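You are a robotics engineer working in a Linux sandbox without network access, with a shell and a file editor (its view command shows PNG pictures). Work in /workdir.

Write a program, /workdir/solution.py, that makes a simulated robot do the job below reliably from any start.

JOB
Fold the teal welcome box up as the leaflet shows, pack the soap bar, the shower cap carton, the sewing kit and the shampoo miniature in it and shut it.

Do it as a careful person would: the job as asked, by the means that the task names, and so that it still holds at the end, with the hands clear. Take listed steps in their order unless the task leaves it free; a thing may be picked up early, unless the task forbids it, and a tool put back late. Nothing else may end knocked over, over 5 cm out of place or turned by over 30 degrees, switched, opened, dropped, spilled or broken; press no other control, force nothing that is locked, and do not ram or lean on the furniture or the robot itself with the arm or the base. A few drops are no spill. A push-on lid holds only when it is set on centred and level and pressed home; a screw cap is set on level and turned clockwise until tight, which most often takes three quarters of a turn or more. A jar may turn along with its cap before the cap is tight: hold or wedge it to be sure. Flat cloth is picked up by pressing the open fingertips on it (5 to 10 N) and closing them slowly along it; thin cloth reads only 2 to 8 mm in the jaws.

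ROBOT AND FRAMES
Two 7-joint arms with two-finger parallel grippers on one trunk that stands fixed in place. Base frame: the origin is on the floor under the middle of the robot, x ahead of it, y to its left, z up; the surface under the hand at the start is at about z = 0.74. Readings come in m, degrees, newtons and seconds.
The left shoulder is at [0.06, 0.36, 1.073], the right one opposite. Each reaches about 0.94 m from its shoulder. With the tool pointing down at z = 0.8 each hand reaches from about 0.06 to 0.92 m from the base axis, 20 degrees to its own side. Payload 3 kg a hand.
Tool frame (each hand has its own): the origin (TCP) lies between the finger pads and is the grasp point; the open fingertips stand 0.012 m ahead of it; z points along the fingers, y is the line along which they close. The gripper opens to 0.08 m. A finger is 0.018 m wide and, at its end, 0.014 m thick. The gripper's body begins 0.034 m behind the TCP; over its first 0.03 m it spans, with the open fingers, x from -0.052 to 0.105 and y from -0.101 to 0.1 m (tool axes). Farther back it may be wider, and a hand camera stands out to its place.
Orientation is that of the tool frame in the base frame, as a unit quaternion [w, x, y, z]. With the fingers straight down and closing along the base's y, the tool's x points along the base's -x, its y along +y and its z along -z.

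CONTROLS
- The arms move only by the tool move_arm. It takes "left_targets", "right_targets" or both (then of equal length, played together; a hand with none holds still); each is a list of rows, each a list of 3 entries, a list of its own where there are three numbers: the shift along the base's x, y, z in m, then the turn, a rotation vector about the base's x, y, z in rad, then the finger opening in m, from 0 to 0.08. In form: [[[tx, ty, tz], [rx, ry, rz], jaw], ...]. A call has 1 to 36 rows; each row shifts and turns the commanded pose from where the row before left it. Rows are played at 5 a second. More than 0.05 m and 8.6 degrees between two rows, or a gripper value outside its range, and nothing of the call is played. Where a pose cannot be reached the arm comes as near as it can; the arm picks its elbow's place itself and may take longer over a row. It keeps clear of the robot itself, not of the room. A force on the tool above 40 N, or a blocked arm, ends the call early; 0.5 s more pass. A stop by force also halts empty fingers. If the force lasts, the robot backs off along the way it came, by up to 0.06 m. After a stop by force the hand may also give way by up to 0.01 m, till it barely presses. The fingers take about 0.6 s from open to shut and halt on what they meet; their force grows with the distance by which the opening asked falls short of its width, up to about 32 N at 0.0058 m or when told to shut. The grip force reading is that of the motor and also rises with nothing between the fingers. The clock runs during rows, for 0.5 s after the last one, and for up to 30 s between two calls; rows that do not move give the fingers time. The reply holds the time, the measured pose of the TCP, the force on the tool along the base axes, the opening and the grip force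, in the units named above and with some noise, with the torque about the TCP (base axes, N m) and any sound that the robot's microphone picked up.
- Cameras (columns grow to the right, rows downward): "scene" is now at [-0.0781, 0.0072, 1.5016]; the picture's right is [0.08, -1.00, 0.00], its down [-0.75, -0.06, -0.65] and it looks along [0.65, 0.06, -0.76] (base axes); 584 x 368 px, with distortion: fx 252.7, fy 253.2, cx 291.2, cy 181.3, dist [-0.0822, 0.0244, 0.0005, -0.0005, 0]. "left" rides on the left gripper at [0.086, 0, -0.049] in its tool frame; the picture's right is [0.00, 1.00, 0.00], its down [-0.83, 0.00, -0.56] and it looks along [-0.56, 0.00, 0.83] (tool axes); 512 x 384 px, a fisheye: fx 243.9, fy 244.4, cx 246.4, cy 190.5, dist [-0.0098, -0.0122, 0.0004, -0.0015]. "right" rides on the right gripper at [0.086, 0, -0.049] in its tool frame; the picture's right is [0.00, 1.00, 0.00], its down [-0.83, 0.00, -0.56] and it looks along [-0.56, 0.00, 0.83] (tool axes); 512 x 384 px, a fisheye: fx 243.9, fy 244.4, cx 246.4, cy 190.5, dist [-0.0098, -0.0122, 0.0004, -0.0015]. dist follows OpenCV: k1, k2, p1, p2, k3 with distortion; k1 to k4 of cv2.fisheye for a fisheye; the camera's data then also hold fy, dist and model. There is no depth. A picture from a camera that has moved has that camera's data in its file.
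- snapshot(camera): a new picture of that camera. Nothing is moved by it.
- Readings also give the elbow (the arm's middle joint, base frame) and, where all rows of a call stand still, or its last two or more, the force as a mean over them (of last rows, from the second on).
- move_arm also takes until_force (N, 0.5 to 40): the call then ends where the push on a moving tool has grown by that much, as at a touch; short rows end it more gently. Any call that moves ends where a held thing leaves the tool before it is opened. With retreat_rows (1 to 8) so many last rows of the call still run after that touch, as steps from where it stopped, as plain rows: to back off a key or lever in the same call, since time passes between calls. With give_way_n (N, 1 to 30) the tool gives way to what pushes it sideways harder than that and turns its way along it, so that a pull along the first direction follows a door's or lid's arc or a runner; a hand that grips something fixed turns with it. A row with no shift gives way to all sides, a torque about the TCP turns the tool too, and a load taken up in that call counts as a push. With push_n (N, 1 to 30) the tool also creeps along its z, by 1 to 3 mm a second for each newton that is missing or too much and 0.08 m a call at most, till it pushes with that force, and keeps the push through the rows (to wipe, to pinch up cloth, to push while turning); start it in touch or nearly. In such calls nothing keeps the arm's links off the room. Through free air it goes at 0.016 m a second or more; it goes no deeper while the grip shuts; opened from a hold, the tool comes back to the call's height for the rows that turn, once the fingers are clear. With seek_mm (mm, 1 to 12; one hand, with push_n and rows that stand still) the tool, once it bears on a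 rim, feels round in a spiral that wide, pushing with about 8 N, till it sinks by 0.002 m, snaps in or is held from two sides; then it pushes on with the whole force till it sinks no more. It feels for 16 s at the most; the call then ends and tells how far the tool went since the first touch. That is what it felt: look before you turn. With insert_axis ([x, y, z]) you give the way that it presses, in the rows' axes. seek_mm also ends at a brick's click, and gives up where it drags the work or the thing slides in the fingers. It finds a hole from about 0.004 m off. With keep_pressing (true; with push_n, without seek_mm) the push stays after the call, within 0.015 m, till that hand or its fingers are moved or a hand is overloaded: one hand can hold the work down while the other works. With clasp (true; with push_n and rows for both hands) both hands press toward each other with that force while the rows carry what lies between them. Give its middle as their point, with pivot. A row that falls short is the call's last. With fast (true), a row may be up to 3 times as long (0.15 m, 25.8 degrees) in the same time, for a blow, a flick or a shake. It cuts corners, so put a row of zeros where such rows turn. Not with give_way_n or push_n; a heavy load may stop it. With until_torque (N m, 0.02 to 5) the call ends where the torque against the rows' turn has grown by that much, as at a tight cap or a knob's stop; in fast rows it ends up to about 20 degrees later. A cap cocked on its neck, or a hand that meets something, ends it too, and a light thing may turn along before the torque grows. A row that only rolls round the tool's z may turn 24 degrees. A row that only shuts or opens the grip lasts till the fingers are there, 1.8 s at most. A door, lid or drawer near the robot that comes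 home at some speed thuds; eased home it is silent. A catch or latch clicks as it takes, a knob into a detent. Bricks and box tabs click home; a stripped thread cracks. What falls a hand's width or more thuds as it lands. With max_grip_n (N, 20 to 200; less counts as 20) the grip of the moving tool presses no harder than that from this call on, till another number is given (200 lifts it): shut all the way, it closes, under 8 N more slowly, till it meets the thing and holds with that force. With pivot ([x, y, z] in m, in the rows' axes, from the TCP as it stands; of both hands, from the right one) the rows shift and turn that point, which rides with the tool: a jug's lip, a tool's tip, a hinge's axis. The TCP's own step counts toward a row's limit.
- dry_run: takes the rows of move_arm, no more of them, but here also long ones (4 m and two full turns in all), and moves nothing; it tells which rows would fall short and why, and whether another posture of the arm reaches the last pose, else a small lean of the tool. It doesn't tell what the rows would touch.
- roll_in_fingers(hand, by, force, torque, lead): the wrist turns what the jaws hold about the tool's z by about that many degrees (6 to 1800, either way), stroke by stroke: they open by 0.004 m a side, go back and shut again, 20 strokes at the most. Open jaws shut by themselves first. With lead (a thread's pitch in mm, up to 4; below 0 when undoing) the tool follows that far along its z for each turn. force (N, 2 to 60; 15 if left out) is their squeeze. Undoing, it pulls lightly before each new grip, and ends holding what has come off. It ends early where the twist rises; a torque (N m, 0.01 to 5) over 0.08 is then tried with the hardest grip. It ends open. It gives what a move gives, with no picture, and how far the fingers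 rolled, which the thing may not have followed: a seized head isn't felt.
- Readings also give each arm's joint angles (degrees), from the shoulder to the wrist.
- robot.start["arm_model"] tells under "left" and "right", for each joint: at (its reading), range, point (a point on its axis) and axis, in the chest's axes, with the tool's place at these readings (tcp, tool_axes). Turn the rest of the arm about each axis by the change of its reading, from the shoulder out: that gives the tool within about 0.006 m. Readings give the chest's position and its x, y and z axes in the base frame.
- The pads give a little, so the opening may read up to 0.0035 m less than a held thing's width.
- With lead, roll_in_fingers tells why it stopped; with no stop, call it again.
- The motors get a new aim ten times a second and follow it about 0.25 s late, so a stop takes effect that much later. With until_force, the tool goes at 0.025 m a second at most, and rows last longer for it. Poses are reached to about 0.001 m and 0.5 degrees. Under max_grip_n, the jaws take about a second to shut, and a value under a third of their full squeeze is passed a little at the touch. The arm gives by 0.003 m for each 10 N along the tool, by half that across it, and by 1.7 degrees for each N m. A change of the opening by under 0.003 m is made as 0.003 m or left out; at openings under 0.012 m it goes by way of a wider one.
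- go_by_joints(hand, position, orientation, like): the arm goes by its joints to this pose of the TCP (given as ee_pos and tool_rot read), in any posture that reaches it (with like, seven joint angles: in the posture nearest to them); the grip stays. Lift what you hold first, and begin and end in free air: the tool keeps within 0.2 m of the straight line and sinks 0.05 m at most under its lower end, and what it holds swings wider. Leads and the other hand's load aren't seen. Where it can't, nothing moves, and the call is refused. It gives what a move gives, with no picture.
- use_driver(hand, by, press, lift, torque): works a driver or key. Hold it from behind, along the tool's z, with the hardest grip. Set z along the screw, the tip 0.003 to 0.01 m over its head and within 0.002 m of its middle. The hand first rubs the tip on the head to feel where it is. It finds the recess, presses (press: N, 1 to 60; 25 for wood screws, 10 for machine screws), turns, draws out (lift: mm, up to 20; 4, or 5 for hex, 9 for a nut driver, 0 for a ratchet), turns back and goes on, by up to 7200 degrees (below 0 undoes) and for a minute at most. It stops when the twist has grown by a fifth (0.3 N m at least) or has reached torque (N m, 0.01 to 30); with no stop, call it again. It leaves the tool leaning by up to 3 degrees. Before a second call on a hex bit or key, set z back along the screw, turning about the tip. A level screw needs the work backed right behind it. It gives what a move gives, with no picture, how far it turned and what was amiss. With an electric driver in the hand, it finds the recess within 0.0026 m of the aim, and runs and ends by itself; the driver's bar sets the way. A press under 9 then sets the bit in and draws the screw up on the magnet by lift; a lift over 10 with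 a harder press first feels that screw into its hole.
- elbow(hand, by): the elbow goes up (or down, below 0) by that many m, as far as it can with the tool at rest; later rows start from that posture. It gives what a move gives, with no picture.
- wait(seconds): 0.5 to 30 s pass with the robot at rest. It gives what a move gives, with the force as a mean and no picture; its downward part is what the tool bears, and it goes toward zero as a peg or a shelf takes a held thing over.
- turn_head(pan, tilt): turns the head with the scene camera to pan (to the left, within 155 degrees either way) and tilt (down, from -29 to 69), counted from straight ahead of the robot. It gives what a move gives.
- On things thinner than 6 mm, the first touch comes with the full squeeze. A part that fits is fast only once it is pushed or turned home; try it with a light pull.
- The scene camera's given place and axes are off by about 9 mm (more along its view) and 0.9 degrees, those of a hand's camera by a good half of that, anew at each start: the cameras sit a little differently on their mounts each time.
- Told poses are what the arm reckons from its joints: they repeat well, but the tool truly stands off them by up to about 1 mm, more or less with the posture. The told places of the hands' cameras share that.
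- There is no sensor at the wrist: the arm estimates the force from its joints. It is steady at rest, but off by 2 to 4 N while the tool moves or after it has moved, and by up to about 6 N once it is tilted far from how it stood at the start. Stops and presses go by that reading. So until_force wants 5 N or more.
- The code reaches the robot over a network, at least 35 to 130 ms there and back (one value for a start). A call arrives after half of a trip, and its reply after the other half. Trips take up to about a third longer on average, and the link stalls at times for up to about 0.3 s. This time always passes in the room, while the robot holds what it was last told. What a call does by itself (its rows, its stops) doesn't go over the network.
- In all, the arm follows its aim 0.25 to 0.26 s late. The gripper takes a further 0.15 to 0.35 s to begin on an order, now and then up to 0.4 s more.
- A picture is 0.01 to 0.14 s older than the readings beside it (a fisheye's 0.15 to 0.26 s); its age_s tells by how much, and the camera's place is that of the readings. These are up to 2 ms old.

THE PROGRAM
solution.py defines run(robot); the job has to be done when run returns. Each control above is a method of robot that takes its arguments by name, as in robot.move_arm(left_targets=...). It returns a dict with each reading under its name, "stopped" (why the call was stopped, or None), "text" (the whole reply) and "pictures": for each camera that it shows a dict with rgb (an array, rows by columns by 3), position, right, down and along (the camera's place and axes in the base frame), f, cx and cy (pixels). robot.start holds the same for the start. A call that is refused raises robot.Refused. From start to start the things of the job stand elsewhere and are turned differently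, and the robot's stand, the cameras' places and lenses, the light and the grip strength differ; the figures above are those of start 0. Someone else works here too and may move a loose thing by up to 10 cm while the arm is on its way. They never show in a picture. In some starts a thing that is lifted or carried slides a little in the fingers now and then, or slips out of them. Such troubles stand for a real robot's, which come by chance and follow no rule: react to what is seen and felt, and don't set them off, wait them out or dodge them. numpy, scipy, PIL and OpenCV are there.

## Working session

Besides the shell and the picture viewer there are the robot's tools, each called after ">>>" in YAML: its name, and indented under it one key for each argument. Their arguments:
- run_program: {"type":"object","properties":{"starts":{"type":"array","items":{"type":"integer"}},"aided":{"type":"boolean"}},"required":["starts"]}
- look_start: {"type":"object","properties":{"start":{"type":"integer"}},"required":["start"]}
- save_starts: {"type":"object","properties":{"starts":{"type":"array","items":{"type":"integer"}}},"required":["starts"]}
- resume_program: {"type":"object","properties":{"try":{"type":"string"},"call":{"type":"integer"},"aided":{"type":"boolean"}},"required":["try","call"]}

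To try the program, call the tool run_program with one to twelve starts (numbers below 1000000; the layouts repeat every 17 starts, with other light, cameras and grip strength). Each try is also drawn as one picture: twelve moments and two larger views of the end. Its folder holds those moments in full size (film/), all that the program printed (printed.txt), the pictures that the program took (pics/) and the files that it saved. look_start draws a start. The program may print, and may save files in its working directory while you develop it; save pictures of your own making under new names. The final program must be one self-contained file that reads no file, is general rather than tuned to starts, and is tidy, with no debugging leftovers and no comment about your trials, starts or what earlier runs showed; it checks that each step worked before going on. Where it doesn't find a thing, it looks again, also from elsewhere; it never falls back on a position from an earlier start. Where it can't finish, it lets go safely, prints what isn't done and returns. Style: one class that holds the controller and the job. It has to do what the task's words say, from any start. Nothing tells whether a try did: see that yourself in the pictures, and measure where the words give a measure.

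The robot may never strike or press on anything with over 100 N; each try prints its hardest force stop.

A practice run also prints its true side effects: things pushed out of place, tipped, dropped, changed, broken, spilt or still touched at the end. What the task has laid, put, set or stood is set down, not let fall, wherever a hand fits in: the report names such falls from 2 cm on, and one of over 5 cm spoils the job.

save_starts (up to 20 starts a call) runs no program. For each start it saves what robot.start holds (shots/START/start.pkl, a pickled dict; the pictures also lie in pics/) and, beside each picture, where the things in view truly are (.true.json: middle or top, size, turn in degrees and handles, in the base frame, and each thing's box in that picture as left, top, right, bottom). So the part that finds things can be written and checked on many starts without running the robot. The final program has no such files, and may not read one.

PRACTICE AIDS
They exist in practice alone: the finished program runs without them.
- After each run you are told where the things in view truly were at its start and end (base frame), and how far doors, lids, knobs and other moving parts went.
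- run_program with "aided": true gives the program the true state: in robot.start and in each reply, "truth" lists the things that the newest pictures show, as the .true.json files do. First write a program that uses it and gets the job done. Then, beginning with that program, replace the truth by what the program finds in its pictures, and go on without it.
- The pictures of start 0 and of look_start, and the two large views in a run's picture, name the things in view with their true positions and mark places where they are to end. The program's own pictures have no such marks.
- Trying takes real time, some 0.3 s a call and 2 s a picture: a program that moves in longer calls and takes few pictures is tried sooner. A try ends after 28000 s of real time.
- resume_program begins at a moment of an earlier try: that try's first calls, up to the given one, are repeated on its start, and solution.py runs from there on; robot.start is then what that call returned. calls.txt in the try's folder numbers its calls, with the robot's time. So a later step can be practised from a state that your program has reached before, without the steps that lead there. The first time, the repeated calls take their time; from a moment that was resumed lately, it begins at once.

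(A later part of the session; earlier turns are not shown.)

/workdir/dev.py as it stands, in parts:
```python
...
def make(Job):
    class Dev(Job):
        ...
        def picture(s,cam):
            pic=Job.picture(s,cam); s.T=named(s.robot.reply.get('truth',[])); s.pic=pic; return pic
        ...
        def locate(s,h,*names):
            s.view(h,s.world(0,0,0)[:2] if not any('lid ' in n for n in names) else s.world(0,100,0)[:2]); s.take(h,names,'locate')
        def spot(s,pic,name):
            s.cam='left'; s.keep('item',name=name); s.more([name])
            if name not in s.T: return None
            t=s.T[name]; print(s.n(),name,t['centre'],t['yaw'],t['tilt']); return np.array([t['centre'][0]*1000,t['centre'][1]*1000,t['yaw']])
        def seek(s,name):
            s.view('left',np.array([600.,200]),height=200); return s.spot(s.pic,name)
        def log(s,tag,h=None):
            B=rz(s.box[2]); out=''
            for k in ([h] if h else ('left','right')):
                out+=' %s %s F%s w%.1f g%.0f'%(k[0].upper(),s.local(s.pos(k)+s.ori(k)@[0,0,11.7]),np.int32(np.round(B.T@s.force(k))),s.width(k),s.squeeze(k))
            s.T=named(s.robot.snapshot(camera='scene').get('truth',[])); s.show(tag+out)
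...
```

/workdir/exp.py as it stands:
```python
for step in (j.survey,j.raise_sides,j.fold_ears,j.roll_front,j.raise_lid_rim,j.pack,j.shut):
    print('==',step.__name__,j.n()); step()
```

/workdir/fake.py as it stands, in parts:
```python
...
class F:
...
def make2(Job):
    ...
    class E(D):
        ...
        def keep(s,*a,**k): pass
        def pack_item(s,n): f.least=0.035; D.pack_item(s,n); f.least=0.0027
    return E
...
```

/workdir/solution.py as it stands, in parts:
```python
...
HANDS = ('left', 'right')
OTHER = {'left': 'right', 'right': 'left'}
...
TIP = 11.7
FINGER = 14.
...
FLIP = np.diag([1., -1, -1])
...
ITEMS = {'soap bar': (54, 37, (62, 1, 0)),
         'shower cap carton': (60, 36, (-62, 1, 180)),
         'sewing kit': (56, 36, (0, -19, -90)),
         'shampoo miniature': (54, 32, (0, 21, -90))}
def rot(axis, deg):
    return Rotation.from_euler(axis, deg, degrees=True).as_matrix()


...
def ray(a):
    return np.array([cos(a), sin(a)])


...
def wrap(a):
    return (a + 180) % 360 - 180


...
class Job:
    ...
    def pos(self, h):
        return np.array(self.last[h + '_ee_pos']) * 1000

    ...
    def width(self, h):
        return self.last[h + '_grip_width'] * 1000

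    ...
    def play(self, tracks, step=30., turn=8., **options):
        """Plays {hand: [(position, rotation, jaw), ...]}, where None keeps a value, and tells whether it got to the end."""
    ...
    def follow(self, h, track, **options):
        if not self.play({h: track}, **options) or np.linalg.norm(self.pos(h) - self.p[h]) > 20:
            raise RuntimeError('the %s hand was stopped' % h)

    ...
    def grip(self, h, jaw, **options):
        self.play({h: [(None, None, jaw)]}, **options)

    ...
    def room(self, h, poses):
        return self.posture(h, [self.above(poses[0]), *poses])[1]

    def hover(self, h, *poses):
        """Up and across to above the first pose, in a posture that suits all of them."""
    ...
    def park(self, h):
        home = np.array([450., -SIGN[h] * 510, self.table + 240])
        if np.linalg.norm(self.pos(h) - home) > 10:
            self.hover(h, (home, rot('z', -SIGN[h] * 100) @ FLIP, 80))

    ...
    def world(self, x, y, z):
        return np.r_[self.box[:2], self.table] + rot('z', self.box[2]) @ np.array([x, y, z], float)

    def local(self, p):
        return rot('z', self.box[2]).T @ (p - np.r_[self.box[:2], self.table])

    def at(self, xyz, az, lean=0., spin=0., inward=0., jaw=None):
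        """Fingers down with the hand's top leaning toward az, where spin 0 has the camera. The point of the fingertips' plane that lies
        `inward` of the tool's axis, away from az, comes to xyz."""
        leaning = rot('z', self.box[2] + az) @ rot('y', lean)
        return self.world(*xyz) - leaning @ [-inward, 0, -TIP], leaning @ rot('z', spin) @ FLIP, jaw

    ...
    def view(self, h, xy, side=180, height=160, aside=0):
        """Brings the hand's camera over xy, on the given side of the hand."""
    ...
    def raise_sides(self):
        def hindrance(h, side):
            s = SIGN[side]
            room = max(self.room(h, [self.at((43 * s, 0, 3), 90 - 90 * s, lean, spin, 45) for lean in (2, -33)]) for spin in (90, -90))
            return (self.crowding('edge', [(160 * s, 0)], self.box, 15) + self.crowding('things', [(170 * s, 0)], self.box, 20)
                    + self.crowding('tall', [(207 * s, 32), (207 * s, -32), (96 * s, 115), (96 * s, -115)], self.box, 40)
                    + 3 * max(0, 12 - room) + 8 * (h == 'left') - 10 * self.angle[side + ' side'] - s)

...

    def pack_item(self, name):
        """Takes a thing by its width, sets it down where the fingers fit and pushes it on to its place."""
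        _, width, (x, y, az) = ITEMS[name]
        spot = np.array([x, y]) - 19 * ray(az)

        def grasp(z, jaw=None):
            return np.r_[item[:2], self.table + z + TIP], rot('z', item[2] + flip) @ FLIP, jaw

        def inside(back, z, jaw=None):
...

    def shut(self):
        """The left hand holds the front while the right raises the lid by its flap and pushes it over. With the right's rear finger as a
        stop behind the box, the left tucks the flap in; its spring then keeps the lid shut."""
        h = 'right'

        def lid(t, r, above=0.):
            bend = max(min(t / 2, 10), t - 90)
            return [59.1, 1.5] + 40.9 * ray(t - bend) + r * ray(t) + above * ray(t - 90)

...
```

```bash
cd /workdir; sed -n 345,505p solution.py
```

```text
            lean, width = edge(a, slack)
            return pose(lean, width, load)[:2] + (width,)

        def move(track, gain=0.2):
            self.follow(h, track, step=2, turn=1.5, max_grip_n=20)
            miss = self.force(h) - rot('z', self.box[2]) @ (push * out + [0, 0, 21 if flat else 18])
            bias[:] += np.clip(gain * miss * [0.6, 0.6, 1], -3, 3)

        def dwell(lean, width, load=1.):
            return [pose(lean + d, width, load) for d in (0.1, -0.1, 0.1, 0)]

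        rooms = {}
        for spin in (90, -90):
            rooms[spin] = self.room(h, [pose(edge(a)[0], edge(a)[1]) for a in (start, min(angle, 110))]) - cos(self.box[2] + az + spin)
        spin = max(rooms, key=rooms.get)
        if flat:
            self.travel(h, brush(length + 7, 4), pose(*edge(angle)))
            self.play({h: [brush(length + 7, -2.5)]}, step=2)
            level = self.pos(h)[2] - brush(0, 0)[0][2]
            self.play({h: [brush(length + 7, level + 1), brush(length + 1, level + 0.7), brush(length - 3, level + 0.7)]}, step=2)
            if push < 5:
                self.box[:2] = self.world(*(-3 * out))[:2]
            lean = 1.8
            move([pose(2.5, jaw, 0), pose(lean, jaw)], 0.35)
        else:
            lean = edge(start)[0]
            self.travel(h, pose(lean, jaw, -1), pose(*edge(min(angle, 110))))
            move([pose(lean, jaw)], 0.35)
        if start < 40:
            for _ in range(6):
                move([pose(lean, self.width(h) - 1)], 0.35)
                jaw -= 3.01
                move(dwell(lean, self.width(h) - 1))
                if self.squeeze(h) > (6 if flat else 2):
                    break
            crease += self.width(h) - edge(start)[1] - (0 if flat else 1)
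            top = min(angle, 40)
            angles = start + (top - start) * np.linspace(0, 1, round((top - start) / 4.4) + 1) ** 0.8
            for a0, a in zip(angles, angles[1:]):
                track = []
                if self.squeeze(h) - 2.5 * (edge(a0)[1] - edge(a)[1]) < (5 if flat else 1):
                    jaw -= 3.01
                    track = dwell(*edge(a0))[:3]
                move(track + [pose(*edge(a))])
                self.trace.append('%.0f' % self.squeeze(h))
                if flat and self.squeeze(h) < 1.5:
                    raise RuntimeError('the edge slipped off the pad')
        if flat:
            self.wait(6)
            lean, jaw = edge(angle)[0], self.width(h)
            track = []
            for load in (0.8, 0.5):
                jaw = min(jaw + 3.01, 80)
                track += dwell(lean, jaw, load)
            self.play({h: track + [pose(lean, jaw, -0.5)]}, step=3)
        else:
            for part in np.array_split(np.linspace(max(start, 40), angle, 5 + int(angle - max(start, 40)) // 3)[1:], 4):
                move([free(a) for a in part])
            self.wait(10)
            rest = 0.55 * angle
            back = [free(a) for a in np.linspace(angle, rest, 12)[1:]]
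            self.play({h: back + [free(rest, 4, 0.9), free(rest, 8, 0.7), free(rest, 8, 0.5), free(rest, 8, 0)]}, step=5)

    def set_panel(self, h, names, goal, hinge, az, length, push=8):
        """Works a panel until it stands at the goal by itself; a crease keeps about 0.6 of the angle that it was held at."""
        for tries_left in range(8, -1, -1):
            start = sum(self.angle[n] for n in names)
            if start >= goal - 5:
                return
            if not tries_left:
                raise RuntimeError('the %s does not stay up' % names[0])
            angle = 38 if start < 5 else min(goal / 0.585 + 22 * (len(names) - 1), 98 if start < 25 and length > 40 else 176)
            try:
                self.fold_panel(h, np.array(hinge), az, length, start, angle, push)
            except RuntimeError as trouble:
                print('%s: %s' % (names[0], trouble))
            self.locate(h, *names)

    def workplace(self, s=0):
        """The pose nearest to the handiest one that leaves room for the work, and for raising side s if that is given."""
        shifts = np.moveaxis(np.mgrid[-40:81:5, -70:41:5, 0:1], 0, -1).reshape(-1, 3)
        poses = WORKPLACE + shifts
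        table = mirrored([(96, 59), (96, -59), (146, 165), (9, 262), (9, -168)]) + [(160 * s, 0)]
        low = mirrored(HALF_BLANK + [(20, -255), (101, -170), (160, -80)])
        high = mirrored([(193, 133), (193, 197), (240, 73), (240, -73), (101, 300)])
        cost = (self.crowding('edge', table, poses, 12 if s else 0) ** 2 + self.crowding('things', low, poses, 15) ** 2
                + self.crowding('tall', high, poses, 15) ** 2 + (0.01 if s else 0.15) * (shifts ** 2).sum(1))
        return poses[np.argmin(cost)]

    def route(self, s, goal):
        """Box poses from here to the goal that keep clear: a slide, a turn about the blank's middle, and a slide."""
        here, there = placed([(0, 45)], [self.box, goal])[:, 0]
        turn = wrap(goal[2] - self.box[2])
        t = np.linspace(0, 1, 21)
        routes = []
        for way in (turn, turn - np.copysign(360, turn)):
            yaw = self.box[2] + way * np.interp(t, [0.2, 0.8], [0, 1])
            for via in there + np.moveaxis(np.mgrid[-120:121:30, -150:121:30], 0, -1).reshape(-1, 2):
                middle = np.transpose([np.interp(t, [0, 0.2, 0.8, 1], [a, b, b, c]) for a, b, c in zip(here, via, there)])
                routes.append(np.c_[middle - 45 * ray(yaw + 90).T, yaw])
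        routes = np.array(routes)
        hand = [(197 * s, 32), (197 * s, -32), (96 * s, 115), (96 * s, -115)]
        cost = (self.crowding('things', mirrored(HALF_BLANK), routes, 25) ** 2 + self.crowding('tall', hand, routes, 25) ** 2
                + 0.1 * self.crowding('edge', [(0, 45)], routes, 120) ** 2).sum(1)
        return routes[np.argmin(cost + np.linalg.norm(np.diff(routes, axis=1), axis=2).sum(1))]

    def slide(self, s, goal):
        """Takes the box by its upright side s and slides it to the goal, with a new grip where the wrist's turn runs out."""
        h, az = 'right', 90 - 90 * s

        def track(spin):
            poses = [(np.r_[placed([(96.5 * s, 0)], pose)[0], self.table + 25 + TIP], rot('z', pose[2] + az + spin) @ FLIP, None) for pose in route]
            return [(poses[0][0] - [0, 0, 3], poses[0][1], None)] + poses + [(poses[-1][0] - [0, 0, 3], poses[-1][1], None)]

        for tries_left in range(5, -1, -1):
            if np.linalg.norm(goal[:2] - self.box[:2]) < 12 and abs(wrap(goal[2] - self.box[2])) < 5:
                return
            if not tries_left:
                raise RuntimeError('the box could not be brought to a handy place')
            route = self.route(s, goal)
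            while len(route) > 8 and max(self.room(h, track(spin)) for spin in (90, -90)) < 4:
                route = route[:-3]
            poses = max(track(90), track(-90), key=lambda poses: self.room(h, poses))
            self.travel(h, poses[0][:2] + (36,), *poses)
            self.grip(h, 0, max_grip_n=20)
            if 1.2 < self.width(h) < 5 and self.play({h: poses}, step=15, turn=5):
                self.box = route[-1]
            self.grip(h, 36)
            self.locate(h, 'left side', 'right side')

    def fold_ear(self, h, s, t, angle):
        """Sweeps an ear round its crease with the shut fingers; s and t are the signs of its x and y."""
        def pose(a, z):
            face = np.clip(a + 25, -10, 120)
            az = np.degrees(np.arctan2(t * sin(face), s * cos(face)))
            return self.at((s * (97.5 - 40 * sin(a)), t * (56 + 40 * cos(a)), z), az, np.interp(a, [0, 90], [8, 15]), 0, 0, 0)

        sweep = [pose(a, np.interp(a, [-10, 70, angle], [9, 16, 7])) for a in np.linspace(-65, angle, 26)]
        self.travel(h, *sweep[::5])
        self.follow(h, sweep, step=8)
        self.wait(10)
        self.follow(h, [pose(a, 7) for a in np.linspace(angle, 50, 6)[1:]] + [pose(50, 70)], step=12)

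    def front(self, q, lean, inward, jaw):
        """A pose at the front wall's middle, jaws across it; q is the distance out from its crease and the height."""
        return self.at((0, -59.2 - q[0], q[1]), -90, lean, self.front_spin, inward, jaw)

    def face(self, wall, bend, s, top=None):
        """The point of the inner wall's outer face at s from its crease, for the front wall's angle and the bend beyond it."""
        top = max(bend / 2, bend - 14) if top is None else top
        return [0, 1.5] + 41 * ray(wall) + 6.9 * ray(wall + top) + s * ray(wall + bend) + 1.5 * ray(wall + bend - 90)

    def break_front(self):
        """With the base held down, a leaning pad lifts the kinked front by its edge, so that the lowest crease gives."""
        wall, bend = self.angle['front wall'], self.angle['wall top'] + self.angle['inner wall']
        overlap = min(45.8 * sin(bend) - 3, 18)

        def lift(more_wall, more_bend, lean, spent, gap):
            a, b = wall + more_wall, bend + more_bend
            return self.front(self.face(a, b, 38.9, bend + more_bend / 2) - (overlap - spent) * ray(max(90 - lean, a + b)) + [gap, 0], lean, -20, 40)
```

```bash
cd /workdir; cat lib.py lay.py tile.py; nproc; free -g
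```

```text
import numpy as np, cv2, os, pickle
from scipy.spatial.transform import Rotation as Rot
np.set_printoptions(precision=4, suppress=True, linewidth=160)
def q2R(q): return Rot.from_quat([q[1],q[2],q[3],q[0]]).as_matrix()
def R2q(R):
    q=Rot.from_matrix(R).as_quat(); return [q[3],q[0],q[1],q[2]]
def rx(a): return Rot.from_euler('x',a,degrees=True).as_matrix()
def ry(a): return Rot.from_euler('y',a,degrees=True).as_matrix()
def rz(a): return Rot.from_euler('z',a,degrees=True).as_matrix()
DOWN=np.diag([-1.,1,-1])
class C:
    def __init__(s,robot):
        s.r=robot; s.last=robot.start; s.sync()
        s.jaw={h:min(0.08,max(0,s.last[h+'_grip_width'])) for h in('left','right')}
    def sync(s):
        s.p={h:np.array(s.last[h+'_ee_pos']) for h in('left','right')}
        s.R={h:q2R(s.last[h+'_tool_rot']) for h in('left','right')}
    def go(s,h,p=None,R=None,jaw=None,step=0.03,ang=7,**kw):
        p=s.p[h] if p is None else np.array(p,float); R=s.R[h] if R is None else R
        jaw=s.jaw[h] if jaw is None else jaw
        d=p-s.p[h]; w=Rot.from_matrix(R@s.R[h].T).as_rotvec()
        n=int(max(1,np.ceil(np.linalg.norm(d)/step),np.ceil(np.degrees(np.linalg.norm(w))/ang)))
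        rows=[[list(d/n),list(w/n),jaw]]*n
        for i in range(0,n,36):
            s.last=s.r.move_arm(**{h+'_targets':rows[i:i+36]},**kw)
            if s.last['stopped']: break
        s.jaw[h]=jaw; s.p[h]=p; s.R[h]=R
        if s.last['stopped']: s.sync()
        return s.last
def project(pic,P):
    P=np.asarray(P,float)-np.asarray(pic['position'])
    x=P@np.asarray(pic['right']); y=P@np.asarray(pic['down']); z=P@np.asarray(pic['along'])
    k=pic['dist']
    if pic['model']=='fisheye':
        r=np.hypot(x,y)+1e-12; t=np.arctan2(r,z); t2=t*t
        td=t*(1+t2*(k[0]+t2*(k[1]+t2*(k[2]+t2*k[3])))); u=x/r*td; v=y/r*td
    else:
        a=x/z; b=y/z; r2=a*a+b*b; g=1+r2*(k[0]+r2*(k[1]+r2*k[4]))
        u=a*g+2*k[2]*a*b+k[3]*(r2+2*a*a); v=b*g+k[2]*(r2+2*b*b)+2*k[3]*a*b
    return np.stack([pic['f']*u+pic['cx'],pic['fy']*v+pic['cy']],-1)
def loadpic(path):
    import json
    d=json.load(open(path.replace('.png','.json'))); d['rgb']=cv2.imread(path)[:,:,::-1].copy(); return d
def ortho(pic,c,yaw,xr,yr,res=0.0005,z=0.743):
    X,Y=np.meshgrid(np.arange(xr[0],xr[1],res),np.arange(yr[1],yr[0],-res))
    P=np.stack([X,Y,0*X],-1)@rz(yaw).T+np.array([c[0],c[1],z])
    uv=project(pic,P).astype(np.float32)
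    return cv2.remap(pic['rgb'],uv[...,0],uv[...,1],cv2.INTER_CUBIC)
def show(r,h,tag=''):
    print(tag,f"t={r['time_s']:.1f}",h[0],'p',np.array(r[h+'_ee_pos']),'F',r[h+'_ft_force'],'w',r[h+'_grip_width'],r[h+'_grasp_force'],(r['stopped'] or '')[:75], [l for l in r['text'].split('\n') if 'sound' in l or 'hear' in l] or '')
def truth(robot,cam='scene',tag=''):
    r=robot.snapshot(camera=cam); T={t['name'].replace('teal welcome box','').strip():t for t in r['truth']}
    b=T.get('')
    print(tag,'TRUTH',(b['centre'],b['yaw'],b['tilt']) if b else None,{''.join(w[0] for w in n.split())+('' if n not in('lid',) else 'id'):t['now'] for n,t in T.items() if 'now' in t and abs(t['now'])>0.25})
    return T
FL=np.diag([1.,-1,-1])
def path(c,tr,step=0.03,ang=7,**kw):
    """tr: {hand:[(p,R,jaw),...]} equal lengths, absolute poses"""
    hs=list(tr); n=len(tr[hs[0]]); rows={h:[] for h in hs}
    cur={h:(c.p[h].copy(),c.R[h],c.jaw[h]) for h in hs}
    for i in range(n):
        seg={}; m=1
        for h in hs:
            p,R,j=(list(tr[h][i])+[None,None])[:3]; p0,R0,j0=cur[h]
            p=p0 if p is None else np.array(p,float); R=R0 if R is None else R; j=j0 if j is None else j
            d=p-p0; w=Rot.from_matrix(R@R0.T).as_rotvec(); seg[h]=(d,w,j); cur[h]=(p,R,j)
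            m=int(max(m,np.ceil(np.linalg.norm(d)/step-1e-6),np.ceil(np.degrees(np.linalg.norm(w))/ang-1e-6)))
        for h in hs: d,w,j=seg[h]; rows[h]+=[[list(d/m),list(w/m),j]]*m
    for i in range(0,len(rows[hs[0]]),36):
        c.last=c.r.move_arm(**{h+'_targets':rows[h][i:i+36] for h in hs},**kw)
        for l in c.last['text'].split('\n'):
            if 'reach' in l or 'short' in l or 'sound' in l or 'clear' in l: print('   !',l[:200])
        if c.last['stopped']: break
    for h in hs:
        c.p[h],c.R[h],c.jaw[h]=cur[h]
        if c.last['stopped']: c.p[h]=np.array(c.last[h+'_ee_pos']); c.R[h]=q2R(c.last[h+'_tool_rot']); print('   STOP',c.last['stopped'][:80])
    return c.last
class Box:
    def __init__(s,x,y,yaw): s.o=np.array([x,y,0.74]); s.B=rz(yaw)
    def W(s,x,y,z): return s.o+s.B@np.array([x,y,z])/1000
    def H(s,az,lean=0,roll=0): return s.B@rz(az)@ry(lean)@rx(roll)@FL
    def at(s,xyz,R,pt=(0,0,11.7),jaw=None): return (s.W(*xyz)-R@np.array(pt)/1000,R,jaw)
import builtins
def logto(name='/workdir/log.txt'):
    f=open(name,'w'); p=builtins.print
    def pr(*a,**k): p(*a,**k,file=f); f.flush()
    builtins.print=pr
def boxof(T):
    t=T['']; return Box(t['centre'][0],t['centre'][1],t['yaw'])
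import json,glob,numpy as np,cv2
from lib import rz
half=[(0,-146),(36,-146),(36,-149.2),(71,-149.2),(71,-146),(90,-146),(93,-107),(96.5,-100),(100.3,-100),(100.3,-109.5),(125.5,-109.5),(135.5,-89.5),(135.5,-56),(137.7,-56),(137.7,56),(135.5,56),(135.5,103.3),(100.3,103.3),(93,106.5),(100,108.5),(111.5,119),(124.7,141.5),(124.7,188),(93.5,201),(87,209),(75,240),(0,240)]
OUT=np.array(half+[(-x,y) for x,y in half[::-1]])
def things(i):
    T={}
    for f in sorted(glob.glob(f'shots/{i}/pics/*.true.json')):
        for t in json.load(open(f))['things']: T[t['name']]=t
    return T
if __name__=='__main__':
  tiles=[]
  for i in range(17):
    T=things(i); im=np.full((260,420,3),255,np.uint8)
    def poly(P,c): cv2.polylines(im,[np.int32(np.c_[(560-P[:,1])/3,(1000-P[:,0])/3])],True,c,1)
    b=T['teal welcome box']; poly(OUT@rz(b['yaw'])[:2,:2].T+np.array(b['centre'][:2])*1000,(128,128,0))
    for n,t in T.items():
        if 'size' in t and 'centre' in t:
            s=np.array(t['size'][:2])*500; poly(np.array([(1,1),(1,-1),(-1,-1),(-1,1)])*s@rz(t['yaw'])[:2,:2].T+np.array(t['centre'][:2])*1000,(0,0,200))
    poly(OUT@rz(170)[:2,:2].T+np.array([520,-200]),(190,190,190))
    cv2.putText(im,str(i),(5,20),0,0.6,(0,0,0),1); cv2.rectangle(im,(0,0),(419,259),(0,0,0))
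    print(i,[ (n,t['centre'][:2],t['yaw']) for n,t in T.items() if n in('amenity tray',) or 'leaf' in n], [n for n in T if 'teal' not in n and n not in('amenity tray','soap bar','sewing kit','shampoo miniature','shower cap carton') and 'leaf' not in n])
    tiles.append(im)
  tiles+=[tiles[0]*0+255]*3
  cv2.imwrite('/tmp/lay.png',np.vstack([np.hstack(tiles[r*4:r*4+4]) for r in range(5)]))
import sys,cv2,numpy as np
# tile.py out cols scale x0,y0,x1,y1 files...
out,cols,sc,box=sys.argv[1],int(sys.argv[2]),float(sys.argv[3]),sys.argv[4]
ims=[]
for f in sys.argv[5:]:
    im=cv2.imread(f)
    if box!='-': x0,y0,x1,y1=map(int,box.split(',')); im=im[y0:y1,x0:x1]
    im=cv2.resize(im,None,fx=sc,fy=sc,interpolation=cv2.INTER_CUBIC); cv2.putText(im,f.split('/')[-1][:-4],(3,14),0,0.45,(0,255,255),1); ims.append(im)
H=max(i.shape[0] for i in ims);W=max(i.shape[1] for i in ims)
ims=[cv2.copyMakeBorder(i,0,H-i.shape[0],0,W-i.shape[1],0) for i in ims]
while len(ims)%cols: ims.append(ims[0]*0)
cv2.imwrite(out,np.vstack([np.hstack(ims[i:i+cols]) for i in range(0,len(ims),cols)]))
2
               total        used        free      shared  buff/cache   available
Mem:               3           0           3           0           0           3
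Swap:              0           0           0
```

```bash
cd /workdir; sed -n 314,348p solution.py; cat runs/077_start9/log.txt | cut -c1-200 | head -150
```

```text
    def release(self, h, height=80):
        self.play({h: [(self.pos(h) + [0, 0, 2], None, None)]}, step=6)
        self.shift(h, [0, 0, height])

    def fold_panel(self, h, hinge, az, length, start, angle, push):
        """One finger pins the card behind the crease while the other's pad takes the panel from start to angle."""
        out = np.r_[ray(az), 0]
        flat = start < 5
        start *= not flat
        crease = heel = min(64, (76 if flat else 89 if start < 40 else 82) - length * cos(start))
        overlap = 1.7 if flat else min(length * sin(start) - 2, 11)
        jaw = heel + length - FINGER if flat else 80
        level, bias = 0, np.array([0., 0, -7])
        self.trace = []

        def brush(r, z):
            return self.at(np.r_[hinge, z + FINGER * sin(4)] + out * r, az, 4, spin, -jaw / 2, jaw)

        def pose(lean, width, load=1.):
            p, R, _ = self.at(np.r_[hinge, 3 + level] - out * heel, az, lean, spin, width / 2 + FINGER)
            return p + load * bias, R, jaw

        def edge(a, slack=0.):
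            """The lean and the opening that hold the panel at a."""
            r, z = crease + length * cos(a) + 1.5 * sin(a), length * sin(a) - (0 if flat else 1.5 + 1.5 * cos(a))
            lean = np.degrees(np.arctan2(z, r) - np.arcsin(overlap / np.hypot(r, z)))
            way = max(a, 90 + lean)
            r, z = r - overlap * cos(way), z - overlap * sin(way)
            return -np.degrees(np.arctan2(z, r)), min(np.hypot(r, z) - FINGER + slack, 80)

        def free(a, slack=0., load=1.):
            lean, width = edge(a, slack)
            return pose(lean, width, load)[:2] + (width,)

        def move(track, gain=0.2):
== survey #0
#5 find   | 556,-142,-161 
#8 cal   | 556,-142,-161 
#11 cal   | 556,-142,-161 
#14 cal   | 556,-142,-161 
== raise_sides #14
#39 locate LS 12 11 10 9 8 6 15 12 | 551,-143,-161 LS=15
   posture #41 ['set_panel', 'fold_panel'] right [ 23.  30.  -0. 107.   0.  43.  94.] room 10 [ 24.  30.  -2. 107.   1.  43.  93.]
#54 pinched [ -2.6  -1.5 -12.5] 47.3 R [-95.7   0.4  10.5] F[-4 -1 19] w70.1 g5 | 551,-143,-161 LS=39
#56 free 55 [ -2.3  -1.5 -12.2] R [-92.1   0.6  15.4] F[-6  1 19] w65.4 g3 | 551,-143,-161 LS=55
#58 free 70 [ -2.6  -1.8 -11.6] R [-87.2   0.3  19.3] F[-1  2 21] w58.6 g1 | 551,-143,-161 LS=72
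#60 free 85 [ -2.4  -1.5 -12. ] R [-82.5   0.2  21.3] F[-6 -2 16] w52.1 g0 | 551,-143,-161 LS=86
#62 free 97 [ -2.1  -1.5 -12.1] R [-78.1   0.2  22. ] F[-6  1 18] w45.6 g0 | 551,-143,-161 LS=98
#68 locate LS 1 6 5 4 2 5 | 549,-143,-161 LS=57
#73 pinched [ -0.9  -1.4 -10. ] 59.5 R [-89.6   0.4  14.8] F[2 5 9] w80.0 g0 | 549,-143,-161 
#75 free 81 [ -1.   -1.4 -10.4] R [-80.5   0.3  18.5] F[-3  0 16] w62.3 g0 | 550,-143,-161 LS=82
#77 free 105 [ -0.9  -1.2 -10.8] R [-73.1   0.4  19.4] F[-5 -1 16] w48.7 g0 | 551,-143,-161 LS=105
#79 free 129 [ -1.1  -1.5 -10.6] R [-64.4   0.6  15.9] F[-2  2 19] w33.2 g0 | 549,-144,-161 LS=129
#81 free 153 [ -1.1  -1.6 -10.2] R [-63.1   0.7  13.7] F[-4  1 20] w23.2 g5 | 549,-144,-161 LS=146 lfe=-24 lbe=-24
#87 locate LS  | 545,-145,-160 LS=89 lfe=-19 lbe=-19
#98 locate LS,RS  | 581,-191,-160 
#121 locate RS 7 6 5 11 10 9 7 6 | 584,-189,-160 RS=13
#136 pinched [ -1.7  -0.8 -10.5] 47.3 R [95.1  0.4 10.5] F[ 3 -2 15] w70.7 g7 | 585,-189,-160 RS=37
#138 free 55 [-1.7 -0.9 -9.8] R [91.6  0.3 15.2] F[ 4  1 21] w66.0 g5 | 585,-189,-160 RS=53
#140 free 70 [-1.8 -1.1 -9.4] R [86.6  0.3 19.2] F[ 6  1 20] w60.1 g0 | 585,-189,-160 RS=68
#142 free 85 [-1.4 -0.8 -9.7] R [80.7  0.6 21. ] F[ 0 -1 16] w50.5 g0 | 585,-189,-160 RS=88
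#144 free 97 [-1.3 -0.7 -9.8] R [76.9  0.6 21.7] F[ 3 -1 18] w44.3 g0 | 585,-189,-160 RS=100
#150 locate RS 1 7 5 4 2 7 | 585,-189,-160 RS=58
#155 pinched [ 0.3 -0.2 -9.2] 60.1 R [88.1 -0.1 14.2] F[ 3  1 12] w79.0 g0 | 585,-189,-160 
#157 free 82 [ 0.1 -0.2 -9.2] R [76.6 -0.2 17.7] F[ 5  0 18] w63.2 g0 | 587,-188,-160 RS=82
#159 free 106 [-0.  -0.3 -9.3] R [68.5 -0.2 18.2] F[ 6  1 17] w48.4 g0 | 586,-189,-160 RS=106
#161 free 130 [-0.3 -0.3 -8.9] R [62.7 -0.3 16. ] F[ 6 -1 20] w35.0 g0 | 586,-189,-160 RS=128
#163 free 154 [-0.4 -0.4 -8.1] R [59.  -0.2 12.7] F[ 5  0 22] w24.2 g7 | 586,-189,-160 RS=150 rfe=-38 rbe=-38
#169 locate RS  | 586,-188,-160 RS=92 rfe=-32 rbe=-32
#180 locate LS,RS  | 540,-191,-160 RS=90
#185 cal   | 540,-191,-160 
#188 cal   | 540,-191,-160 
#191 cal   | 540,-191,-160 
== fold_ears #193
   posture #209 ['fold_ears', 'fold_ear'] right [ -2.  -5.  11. 165.   5.  12.  -5.] room 9 [ -8.  -5.  18. 165.   8.  12.  -8.]
   unseen left back ear
#219 locate lbe,rbe  | 540,-191,-160 LS=84 RS=88 rbe=85
   unseen right front ear
#247 locate lfe,rfe  | 540,-191,-160 lfe=85 lbe=85
== roll_front #247
#270 locate IW,WT 7 7 6 5 11 10 8 5 | 540,-192,-160 WT=6
#294 locate IW,WT 8 7 6 5 13 12 10 8 6 | 540,-192,-160 WT=11
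#318 locate IW,WT 7 5 13 12 9 8 5 9 6 | 541,-192,-160 WT=18
#335 up L [  0.3 -45.5  60.5] F[-1 -3  2] w13.0 g0 | 541,-192,-160 lfe=94 rfe=90 FW=91 WT=48 IW=7
#337 flat L [  0.2 -39.6  45.8] F[-1  1  5] w13.3 g1 | 541,-192,-160 lfe=98 WT=77 IW=11
#339 pinch 86 L [  0.1 -51.3  46.9] F[-1  2  3] w42.5 g1 | 541,-192,-160 lfe=89 FW=84 WT=82 IW=9
#341 pinch 92 L [ -0.  -50.8  41.1] F[-2  1  4] w45.6 g0 | 541,-192,-160 lfe=91 FW=87 WT=84
#343 pinch 105 L [  0.3 -46.7  35.3] F[-2  2  5] w39.7 g0 | 541,-192,-160 rfe=92 FW=89 WT=93
#345 pinch 120 L [ -0.3 -44.5  29.1] F[-1  1  7] w36.6 g0 | 541,-192,-160 RS=90 WT=98 IW=15
#352 pinch 135 L [ -0.4 -45.2  22.7] F[-1  1  8] w33.2 g1 | 540,-191,-160 LS=90 rfe=90 FW=90 IW=28
#354 pinch 142 L [ -0.2 -45.3  16.8] F[-1  1  6] w33.5 g2 | 540,-191,-160 IW=37
#361 shut L [ -0.1 -55.8   8.1] F[-1 -1  7] w16.1 g16 | 540,-190,-160 WT=73 IW=96
#366 again L [ -0.5 -56.3  11.5] F[0 0 0] w9.3 g20 | 541,-192,-160 WT=72 IW=108
#368 push 6 L [ -0.6 -55.7  11.5] F[ 0 -3 10] w9.3 g21 | 542,-193,-160 
#370 push 5 L [ -0.7 -55.   11.2] F[ 0 -3 11] w9.6 g20 | 542,-193,-160 WT=76 IW=104
   ! #371 heard: click, click
#372 push 4 L [ -1.  -54.8  10.8] F[ 0 -4 13] w10.9 g19 | 543,-194,-160 WT=80 IW=101
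#378 locate FW,WT,IW  | 541,-192,-160 IW=99
== raise_lid_rim #380
#383 locate   | 541,-192,-160 
   unseen left lid wing
#410 locate lw 8 7 6 5 12 10 9 7 | 538,-193,-161 
#425 pinched [ -4.1  -2.5 -11.9] 56.2 R [-81.7 165.6   8.1] F[-8  0 16] w71.6 g3 | 536,-194,-161 lw=36
#427 free 70 [ -4.3  -2.6 -11.3] R [-74.2 165.6  14.7] F[-6  0 21] w59.8 g0 | 536,-194,-161 lw=73
#429 free 100 [ -4.8  -2.7 -10.8] R [-65.2 165.4  16.3] F[-4  0 21] w45.0 g0 | 535,-194,-161 lw=104
#431 free 130 [ -5.1  -2.8 -11.1] R [-58.  165.5  14.1] F[-6 -1 16] w29.8 g0 | 535,-194,-161 lw=135
#433 free 157 [ -5.5  -3.  -10.8] R [-53.8 165.6   8.6] F[-4  1 20] w18.3 g0 | 535,-194,-161 lw=163
#441 locate lw 3 2 6 5 3 3 | 537,-193,-161 lw=97
#466 locate rw 8 7 7 6 15 14 13 10 | 539,-193,-160 rw=12
#483 pinched [  3.9   1.6 -10.5] 55.3 R [ 78.  165.7   8.7] F[ 5 -2 16] w70.7 g8 | 545,-191,-161 rw=36
#485 free 70 [ 4.4  1.8 -9.7] R [ 69.9 165.8  16.8] F[ 3  0 22] w63.2 g11 | 548,-190,-161 rw=67
#487 free 100 [  5.4   2.1 -10.3] R [ 59.9 166.   17.3] F[ 0  1 15] w45.0 g0 | 548,-190,-161 rw=101
#489 free 130 [  5.9   2.3 -10.5] R [ 52.6 165.6  14.3] F[ 3  0 17] w28.8 g0 | 548,-190,-161 rw=134
#491 free 157 [  6.4   2.2 -10.5] R [ 48.6 165.9   8.6] F[ 4  2 18] w16.7 g0 | 548,-190,-160 rw=163
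#497 locate rw 8 6 5 3 10 8 | 543,-192,-161 rw=97
   unseen lid flap
#524 locate FLAP 8 7 6 6 15 13 12 11 | 543,-187,-161 
#539 pinched [ -3.9   3.5 -11.8] 57.6 R [ -0.2 197.3   8. ] F[ 1  9 17] w72.8 g5 | 543,-184,-161 FLAP=34
#541 free 55 [ -4.1   3.5 -11.4] R [ -0.1 194.8  12.2] F[ 2  7 20] w68.8 g9 | 543,-184,-161 FLAP=49
#543 free 70 [ -4.4   3.7 -11.3] R [ -0.2 190.4  15.4] F[ 2  6 18] w62.3 g5 | 543,-184,-161 FLAP=68
#545 free 82 [ -4.5   4.1 -11.2] R [ -0.  186.1  15.9] F[ 0  5 18] w54.9 g0 | 543,-184,-161 FLAP=85
#547 free 94 [ -4.6   4.3 -11.1] R [ -0.3 183.3  16. ] F[ 1  6 19] w49.9 g0 | 543,-184,-161 FLAP=96
#553 locate FLAP 6 5 4 3 7 5 | 540,-178,-162 FLAP=56
== pack #555
#558 soap bar [0.689, 0.364, 0.752] -16.0 0
#563 soap bar [0.689, 0.364, 0.752] -16.0 0
#567 grasp L [-311.6 -467.8    9.7] F[0 1 2] w36.3 g18 | 540,-178,-162 
   ! #568 stopped in row 8 (left hand): the held thing left the tool; the commanded pose is now the measured one
RuntimeError('the left hand was stopped') [('<module>', 2), ('pack', 661), ('pack_item', 647), ('follow', 152)]
end #568 982.5 real 1442
```

```bash
cd /workdir
python - <<'E'
import re
s=open('solution.py').read()
s=s.replace("""            room = max(self.room(h, [self.at((43 * s, 0, 3), 90 - 90 * s, lean, spin, 45) for lean in (2, -33)]) for spin in (90, -90))
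""","""            room = max(self.room(h, [self.at((x * s, 0, 3), 90 - 90 * s, lean, spin, 45) for x, lean in ((72, 4), (40, -8), (40, -33))])
                       for spin in (90, -90))
""")
a=s.index("    def pack_item(self, name):"); b=s.index("    def shut(self):")
s=s[:a]+'''    def pack_item(self, name, item):
        """Takes a thing by its width, sets it down where the fingers fit and pushes it on to its place."""
        _, width, (x, y, az) = ITEMS[name]
        spot = np.array([x, y]) - 19 * ray(az)

        def grasp(z, jaw=None):
            return np.r_[item[:2], self.table + item[3] + z + TIP], rot('z', item[2] + flip) @ FLIP, jaw

        def inside(back, z, jaw=None):
            return self.at((*(spot - back * ray(az)), z), az, 0, spin, 0, jaw)

        options = {}
        for h, flip, spin in itertools.product(HANDS, (0, 180), (90, -90)):
            turn = abs(wrap(self.box[2] + az + spin - item[2] - flip))
            options[h, flip, spin] = self.room(h, [grasp(6), inside(0, 10)]) - turn / 30 + 15 * (h == 'left')
        h, flip, spin = max(options, key=options.get)
        self.park(OTHER[h])
        self.hover(h, grasp(50, width + 22), grasp(6), inside(0, 10))
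        for _ in range(4):
            self.follow(h, [grasp(50)])
            before, item = item, self.spot(self.picture(h), name)
            if item is None:
                raise RuntimeError('the %s is gone' % name)
            item[2] = before[2] + wrap(2 * (item[2] - before[2])) / 2
            if np.linalg.norm(item[:2] - before[:2]) < 6:
                break
        self.follow(h, [grasp(50), grasp(24)])
        self.follow(h, [grasp(5.5)], step=3, until_force=10)
        self.grip(h, 0, max_grip_n=20)
        self.log('grasp', h)
        if abs(self.width(h) - width) > 5:
            raise RuntimeError('the %s was missed' % name)
        end = inside(0, 57.5)
        way = end[0][:2] - item[:2]
        near = item[:2] + way * max(0, 1 - 170 / np.linalg.norm(way))
        level = self.table + TIP + max(38, item[3] + 17)
        try:
            self.follow(h, [(np.r_[item[:2], level], None, None), (np.r_[near, level], end[1], None), (np.r_[near, end[0][2]], None, None), end], step=20)
        finally:
            self.seen[name] = self.pos(h)[:2]
        self.play({h: [inside(0, 24)]}, step=5, until_force=8)
        self.log('over', h)
        self.play({h: [inside(0, 7.5)]}, step=1.5, until_force=6)
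        self.log('down', h)
        self.grip(h, width + 7)
        behind = width / 2 + FINGER + 3
        self.follow(h, [inside(0, 30)], max_grip_n=200)
        self.follow(h, [inside(behind + 5, 30, 0)], step=8)
        self.follow(h, [inside(behind + 5, 9), inside(behind - 21, 9), inside(behind - 15, 9), inside(behind - 15, 70)], step=5)
        self.log('pushed', h)

    def pack(self):
        for name, (_, _, place) in ITEMS.items():
            for tries_left in range(4, -1, -1):
                item = self.seek(name)
                if np.linalg.norm(self.local(np.r_[item[:2], 0])[:2] - place[:2]) < 10 and item[3] < 8:
                    break
                if not tries_left:
                    raise RuntimeError('the %s is not in its place' % name)
                try:
                    self.pack_item(name, item)
                except RuntimeError as trouble:
                    print('%s: %s' % (name, trouble))
        self.park('right')
        self.locate('left')

'''+s[b:]
open('solution.py','w').write(s)
d=open('dev.py').read()
d=d.replace("return np.array([t['centre'][0]*1000,t['centre'][1]*1000,t['yaw']])","s.seen[name]=np.array(t['centre'][:2])*1000; print('     local',s.local(np.array(t['centre'])*1000)); return np.array([t['centre'][0]*1000,t['centre'][1]*1000,t['yaw'],t['centre'][2]*1000-8.5-s.table])")
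d=d.replace("s.view('left',np.array([600.,200]),height=200); return","s.park('right'); s.view('left',s.seen.get(name,np.array([600.,200])),height=160 if name in s.seen else 240); return")
open('dev.py','w').write(d)
f=open('fake.py').read()
f=f.replace("def pack_item(s,n): f.least=0.035; D.pack_item(s,n); f.least=0.0027","""def pack_item(s,n,i):
            f.least=0.035; D.pack_item(s,n,i); f.least=0.0027
            t=[t for t in f.d['truth'] if t['name']==n][0]; t['centre']=list(s.world(*solution.ITEMS[n][2][:2],11.5)/1000)""")
open('fake.py','w').write(f)
E
for i in 4 3 7; do echo == $i; timeout 280 python fake.py $i; grep choice log.txt; done
```

```text
== 4
   posture #40 ['set_panel', 'fold_panel'] right [  3.  18.  10. 127.  -5.  35. 102.] room -1 [  3.  18.  10. 127.  -5.  35. 102.]
   posture #120 ['fold_ears', 'fold_ear'] right [ -2.  -5.  11. 165.   5.  12.  -5.] room 9 [ -2.  -5.  11. 165.   5.  12.  -5.]
#579 locate ('back wall', 'lid') [ 540. -190. -160.]
end #581 0.0 real 3

choice right left {('left', 'left'): 514, ('left', 'right'): 57, ('right', 'left'): 32, ('right', 'right'): 73}
choice right right {('left', 'right'): -133, ('right', 'right'): -141}
== 3
   posture #10 ['survey', 'calibrate', 'view'] right [ 14. -25.  12. 166.   8.  39. -72.] room 8 [ 14. -25.  12. 166.   8.  39. -72.]
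   posture #13 ['survey', 'calibrate', 'view'] right [ 11. -16.  11. 166.   6.  30.   6.] room 8 [ 11. -16.  11. 166.   6.  30.   6.]
   posture #36 ['set_panel', 'locate', 'view'] right [ 19. -13.  11. 163.   5.  30.  26.] room 11 [ 19. -13.  11. 163.   5.  30.  26.]
   posture #58 ['set_panel', 'locate', 'view'] right [ 19. -13.  11. 163.   5.  30.  26.] room 11 [ 19. -13.  11. 163.   5.  30.  26.]
   posture #123 ['fold_ears', 'fold_ear'] right [ -2.  -9.  13. 170.  10.  12.  -9.] room 4 [ -2.  -9.  13. 170.  10.  12.  -9.]
   posture #524 ['shut', 'hold'] left [  9.  41.  38. 126.  -8. -18. -30.] room 10 [  9.  41.  38. 126.  -8. -18. -30.]
#582 locate ('back wall', 'lid') [ 510. -195.  200.]
end #584 0.0 real 3

choice right right {('left', 'left'): 9, ('left', 'right'): 7, ('right', 'left'): 5, ('right', 'right'): -1}
choice left left {('left', 'left'): -131, ('right', 'left'): -115}
== 7
   posture #73 ['set_panel', 'fold_panel'] right [  5.  24.  10. 118.  -7.  39.  90.] room 3 [  5.  24.  10. 118.  -7.  39.  90.]
   posture #131 ['fold_ears', 'fold_ear'] right [ -7.  -5.  12. 165.   9.  12. -14.] room 9 [ -7.  -5.  12. 165.   9.  12. -14.]
#590 locate ('back wall', 'lid') [ 540. -225. -160.]
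end #592 0.0 real 3

choice right right {('left', 'left'): 1816, ('left', 'right'): 917, ('right', 'left'): 19, ('right', 'right'): -1}
choice right left {('left', 'left'): 373, ('right', 'left'): -119}
```

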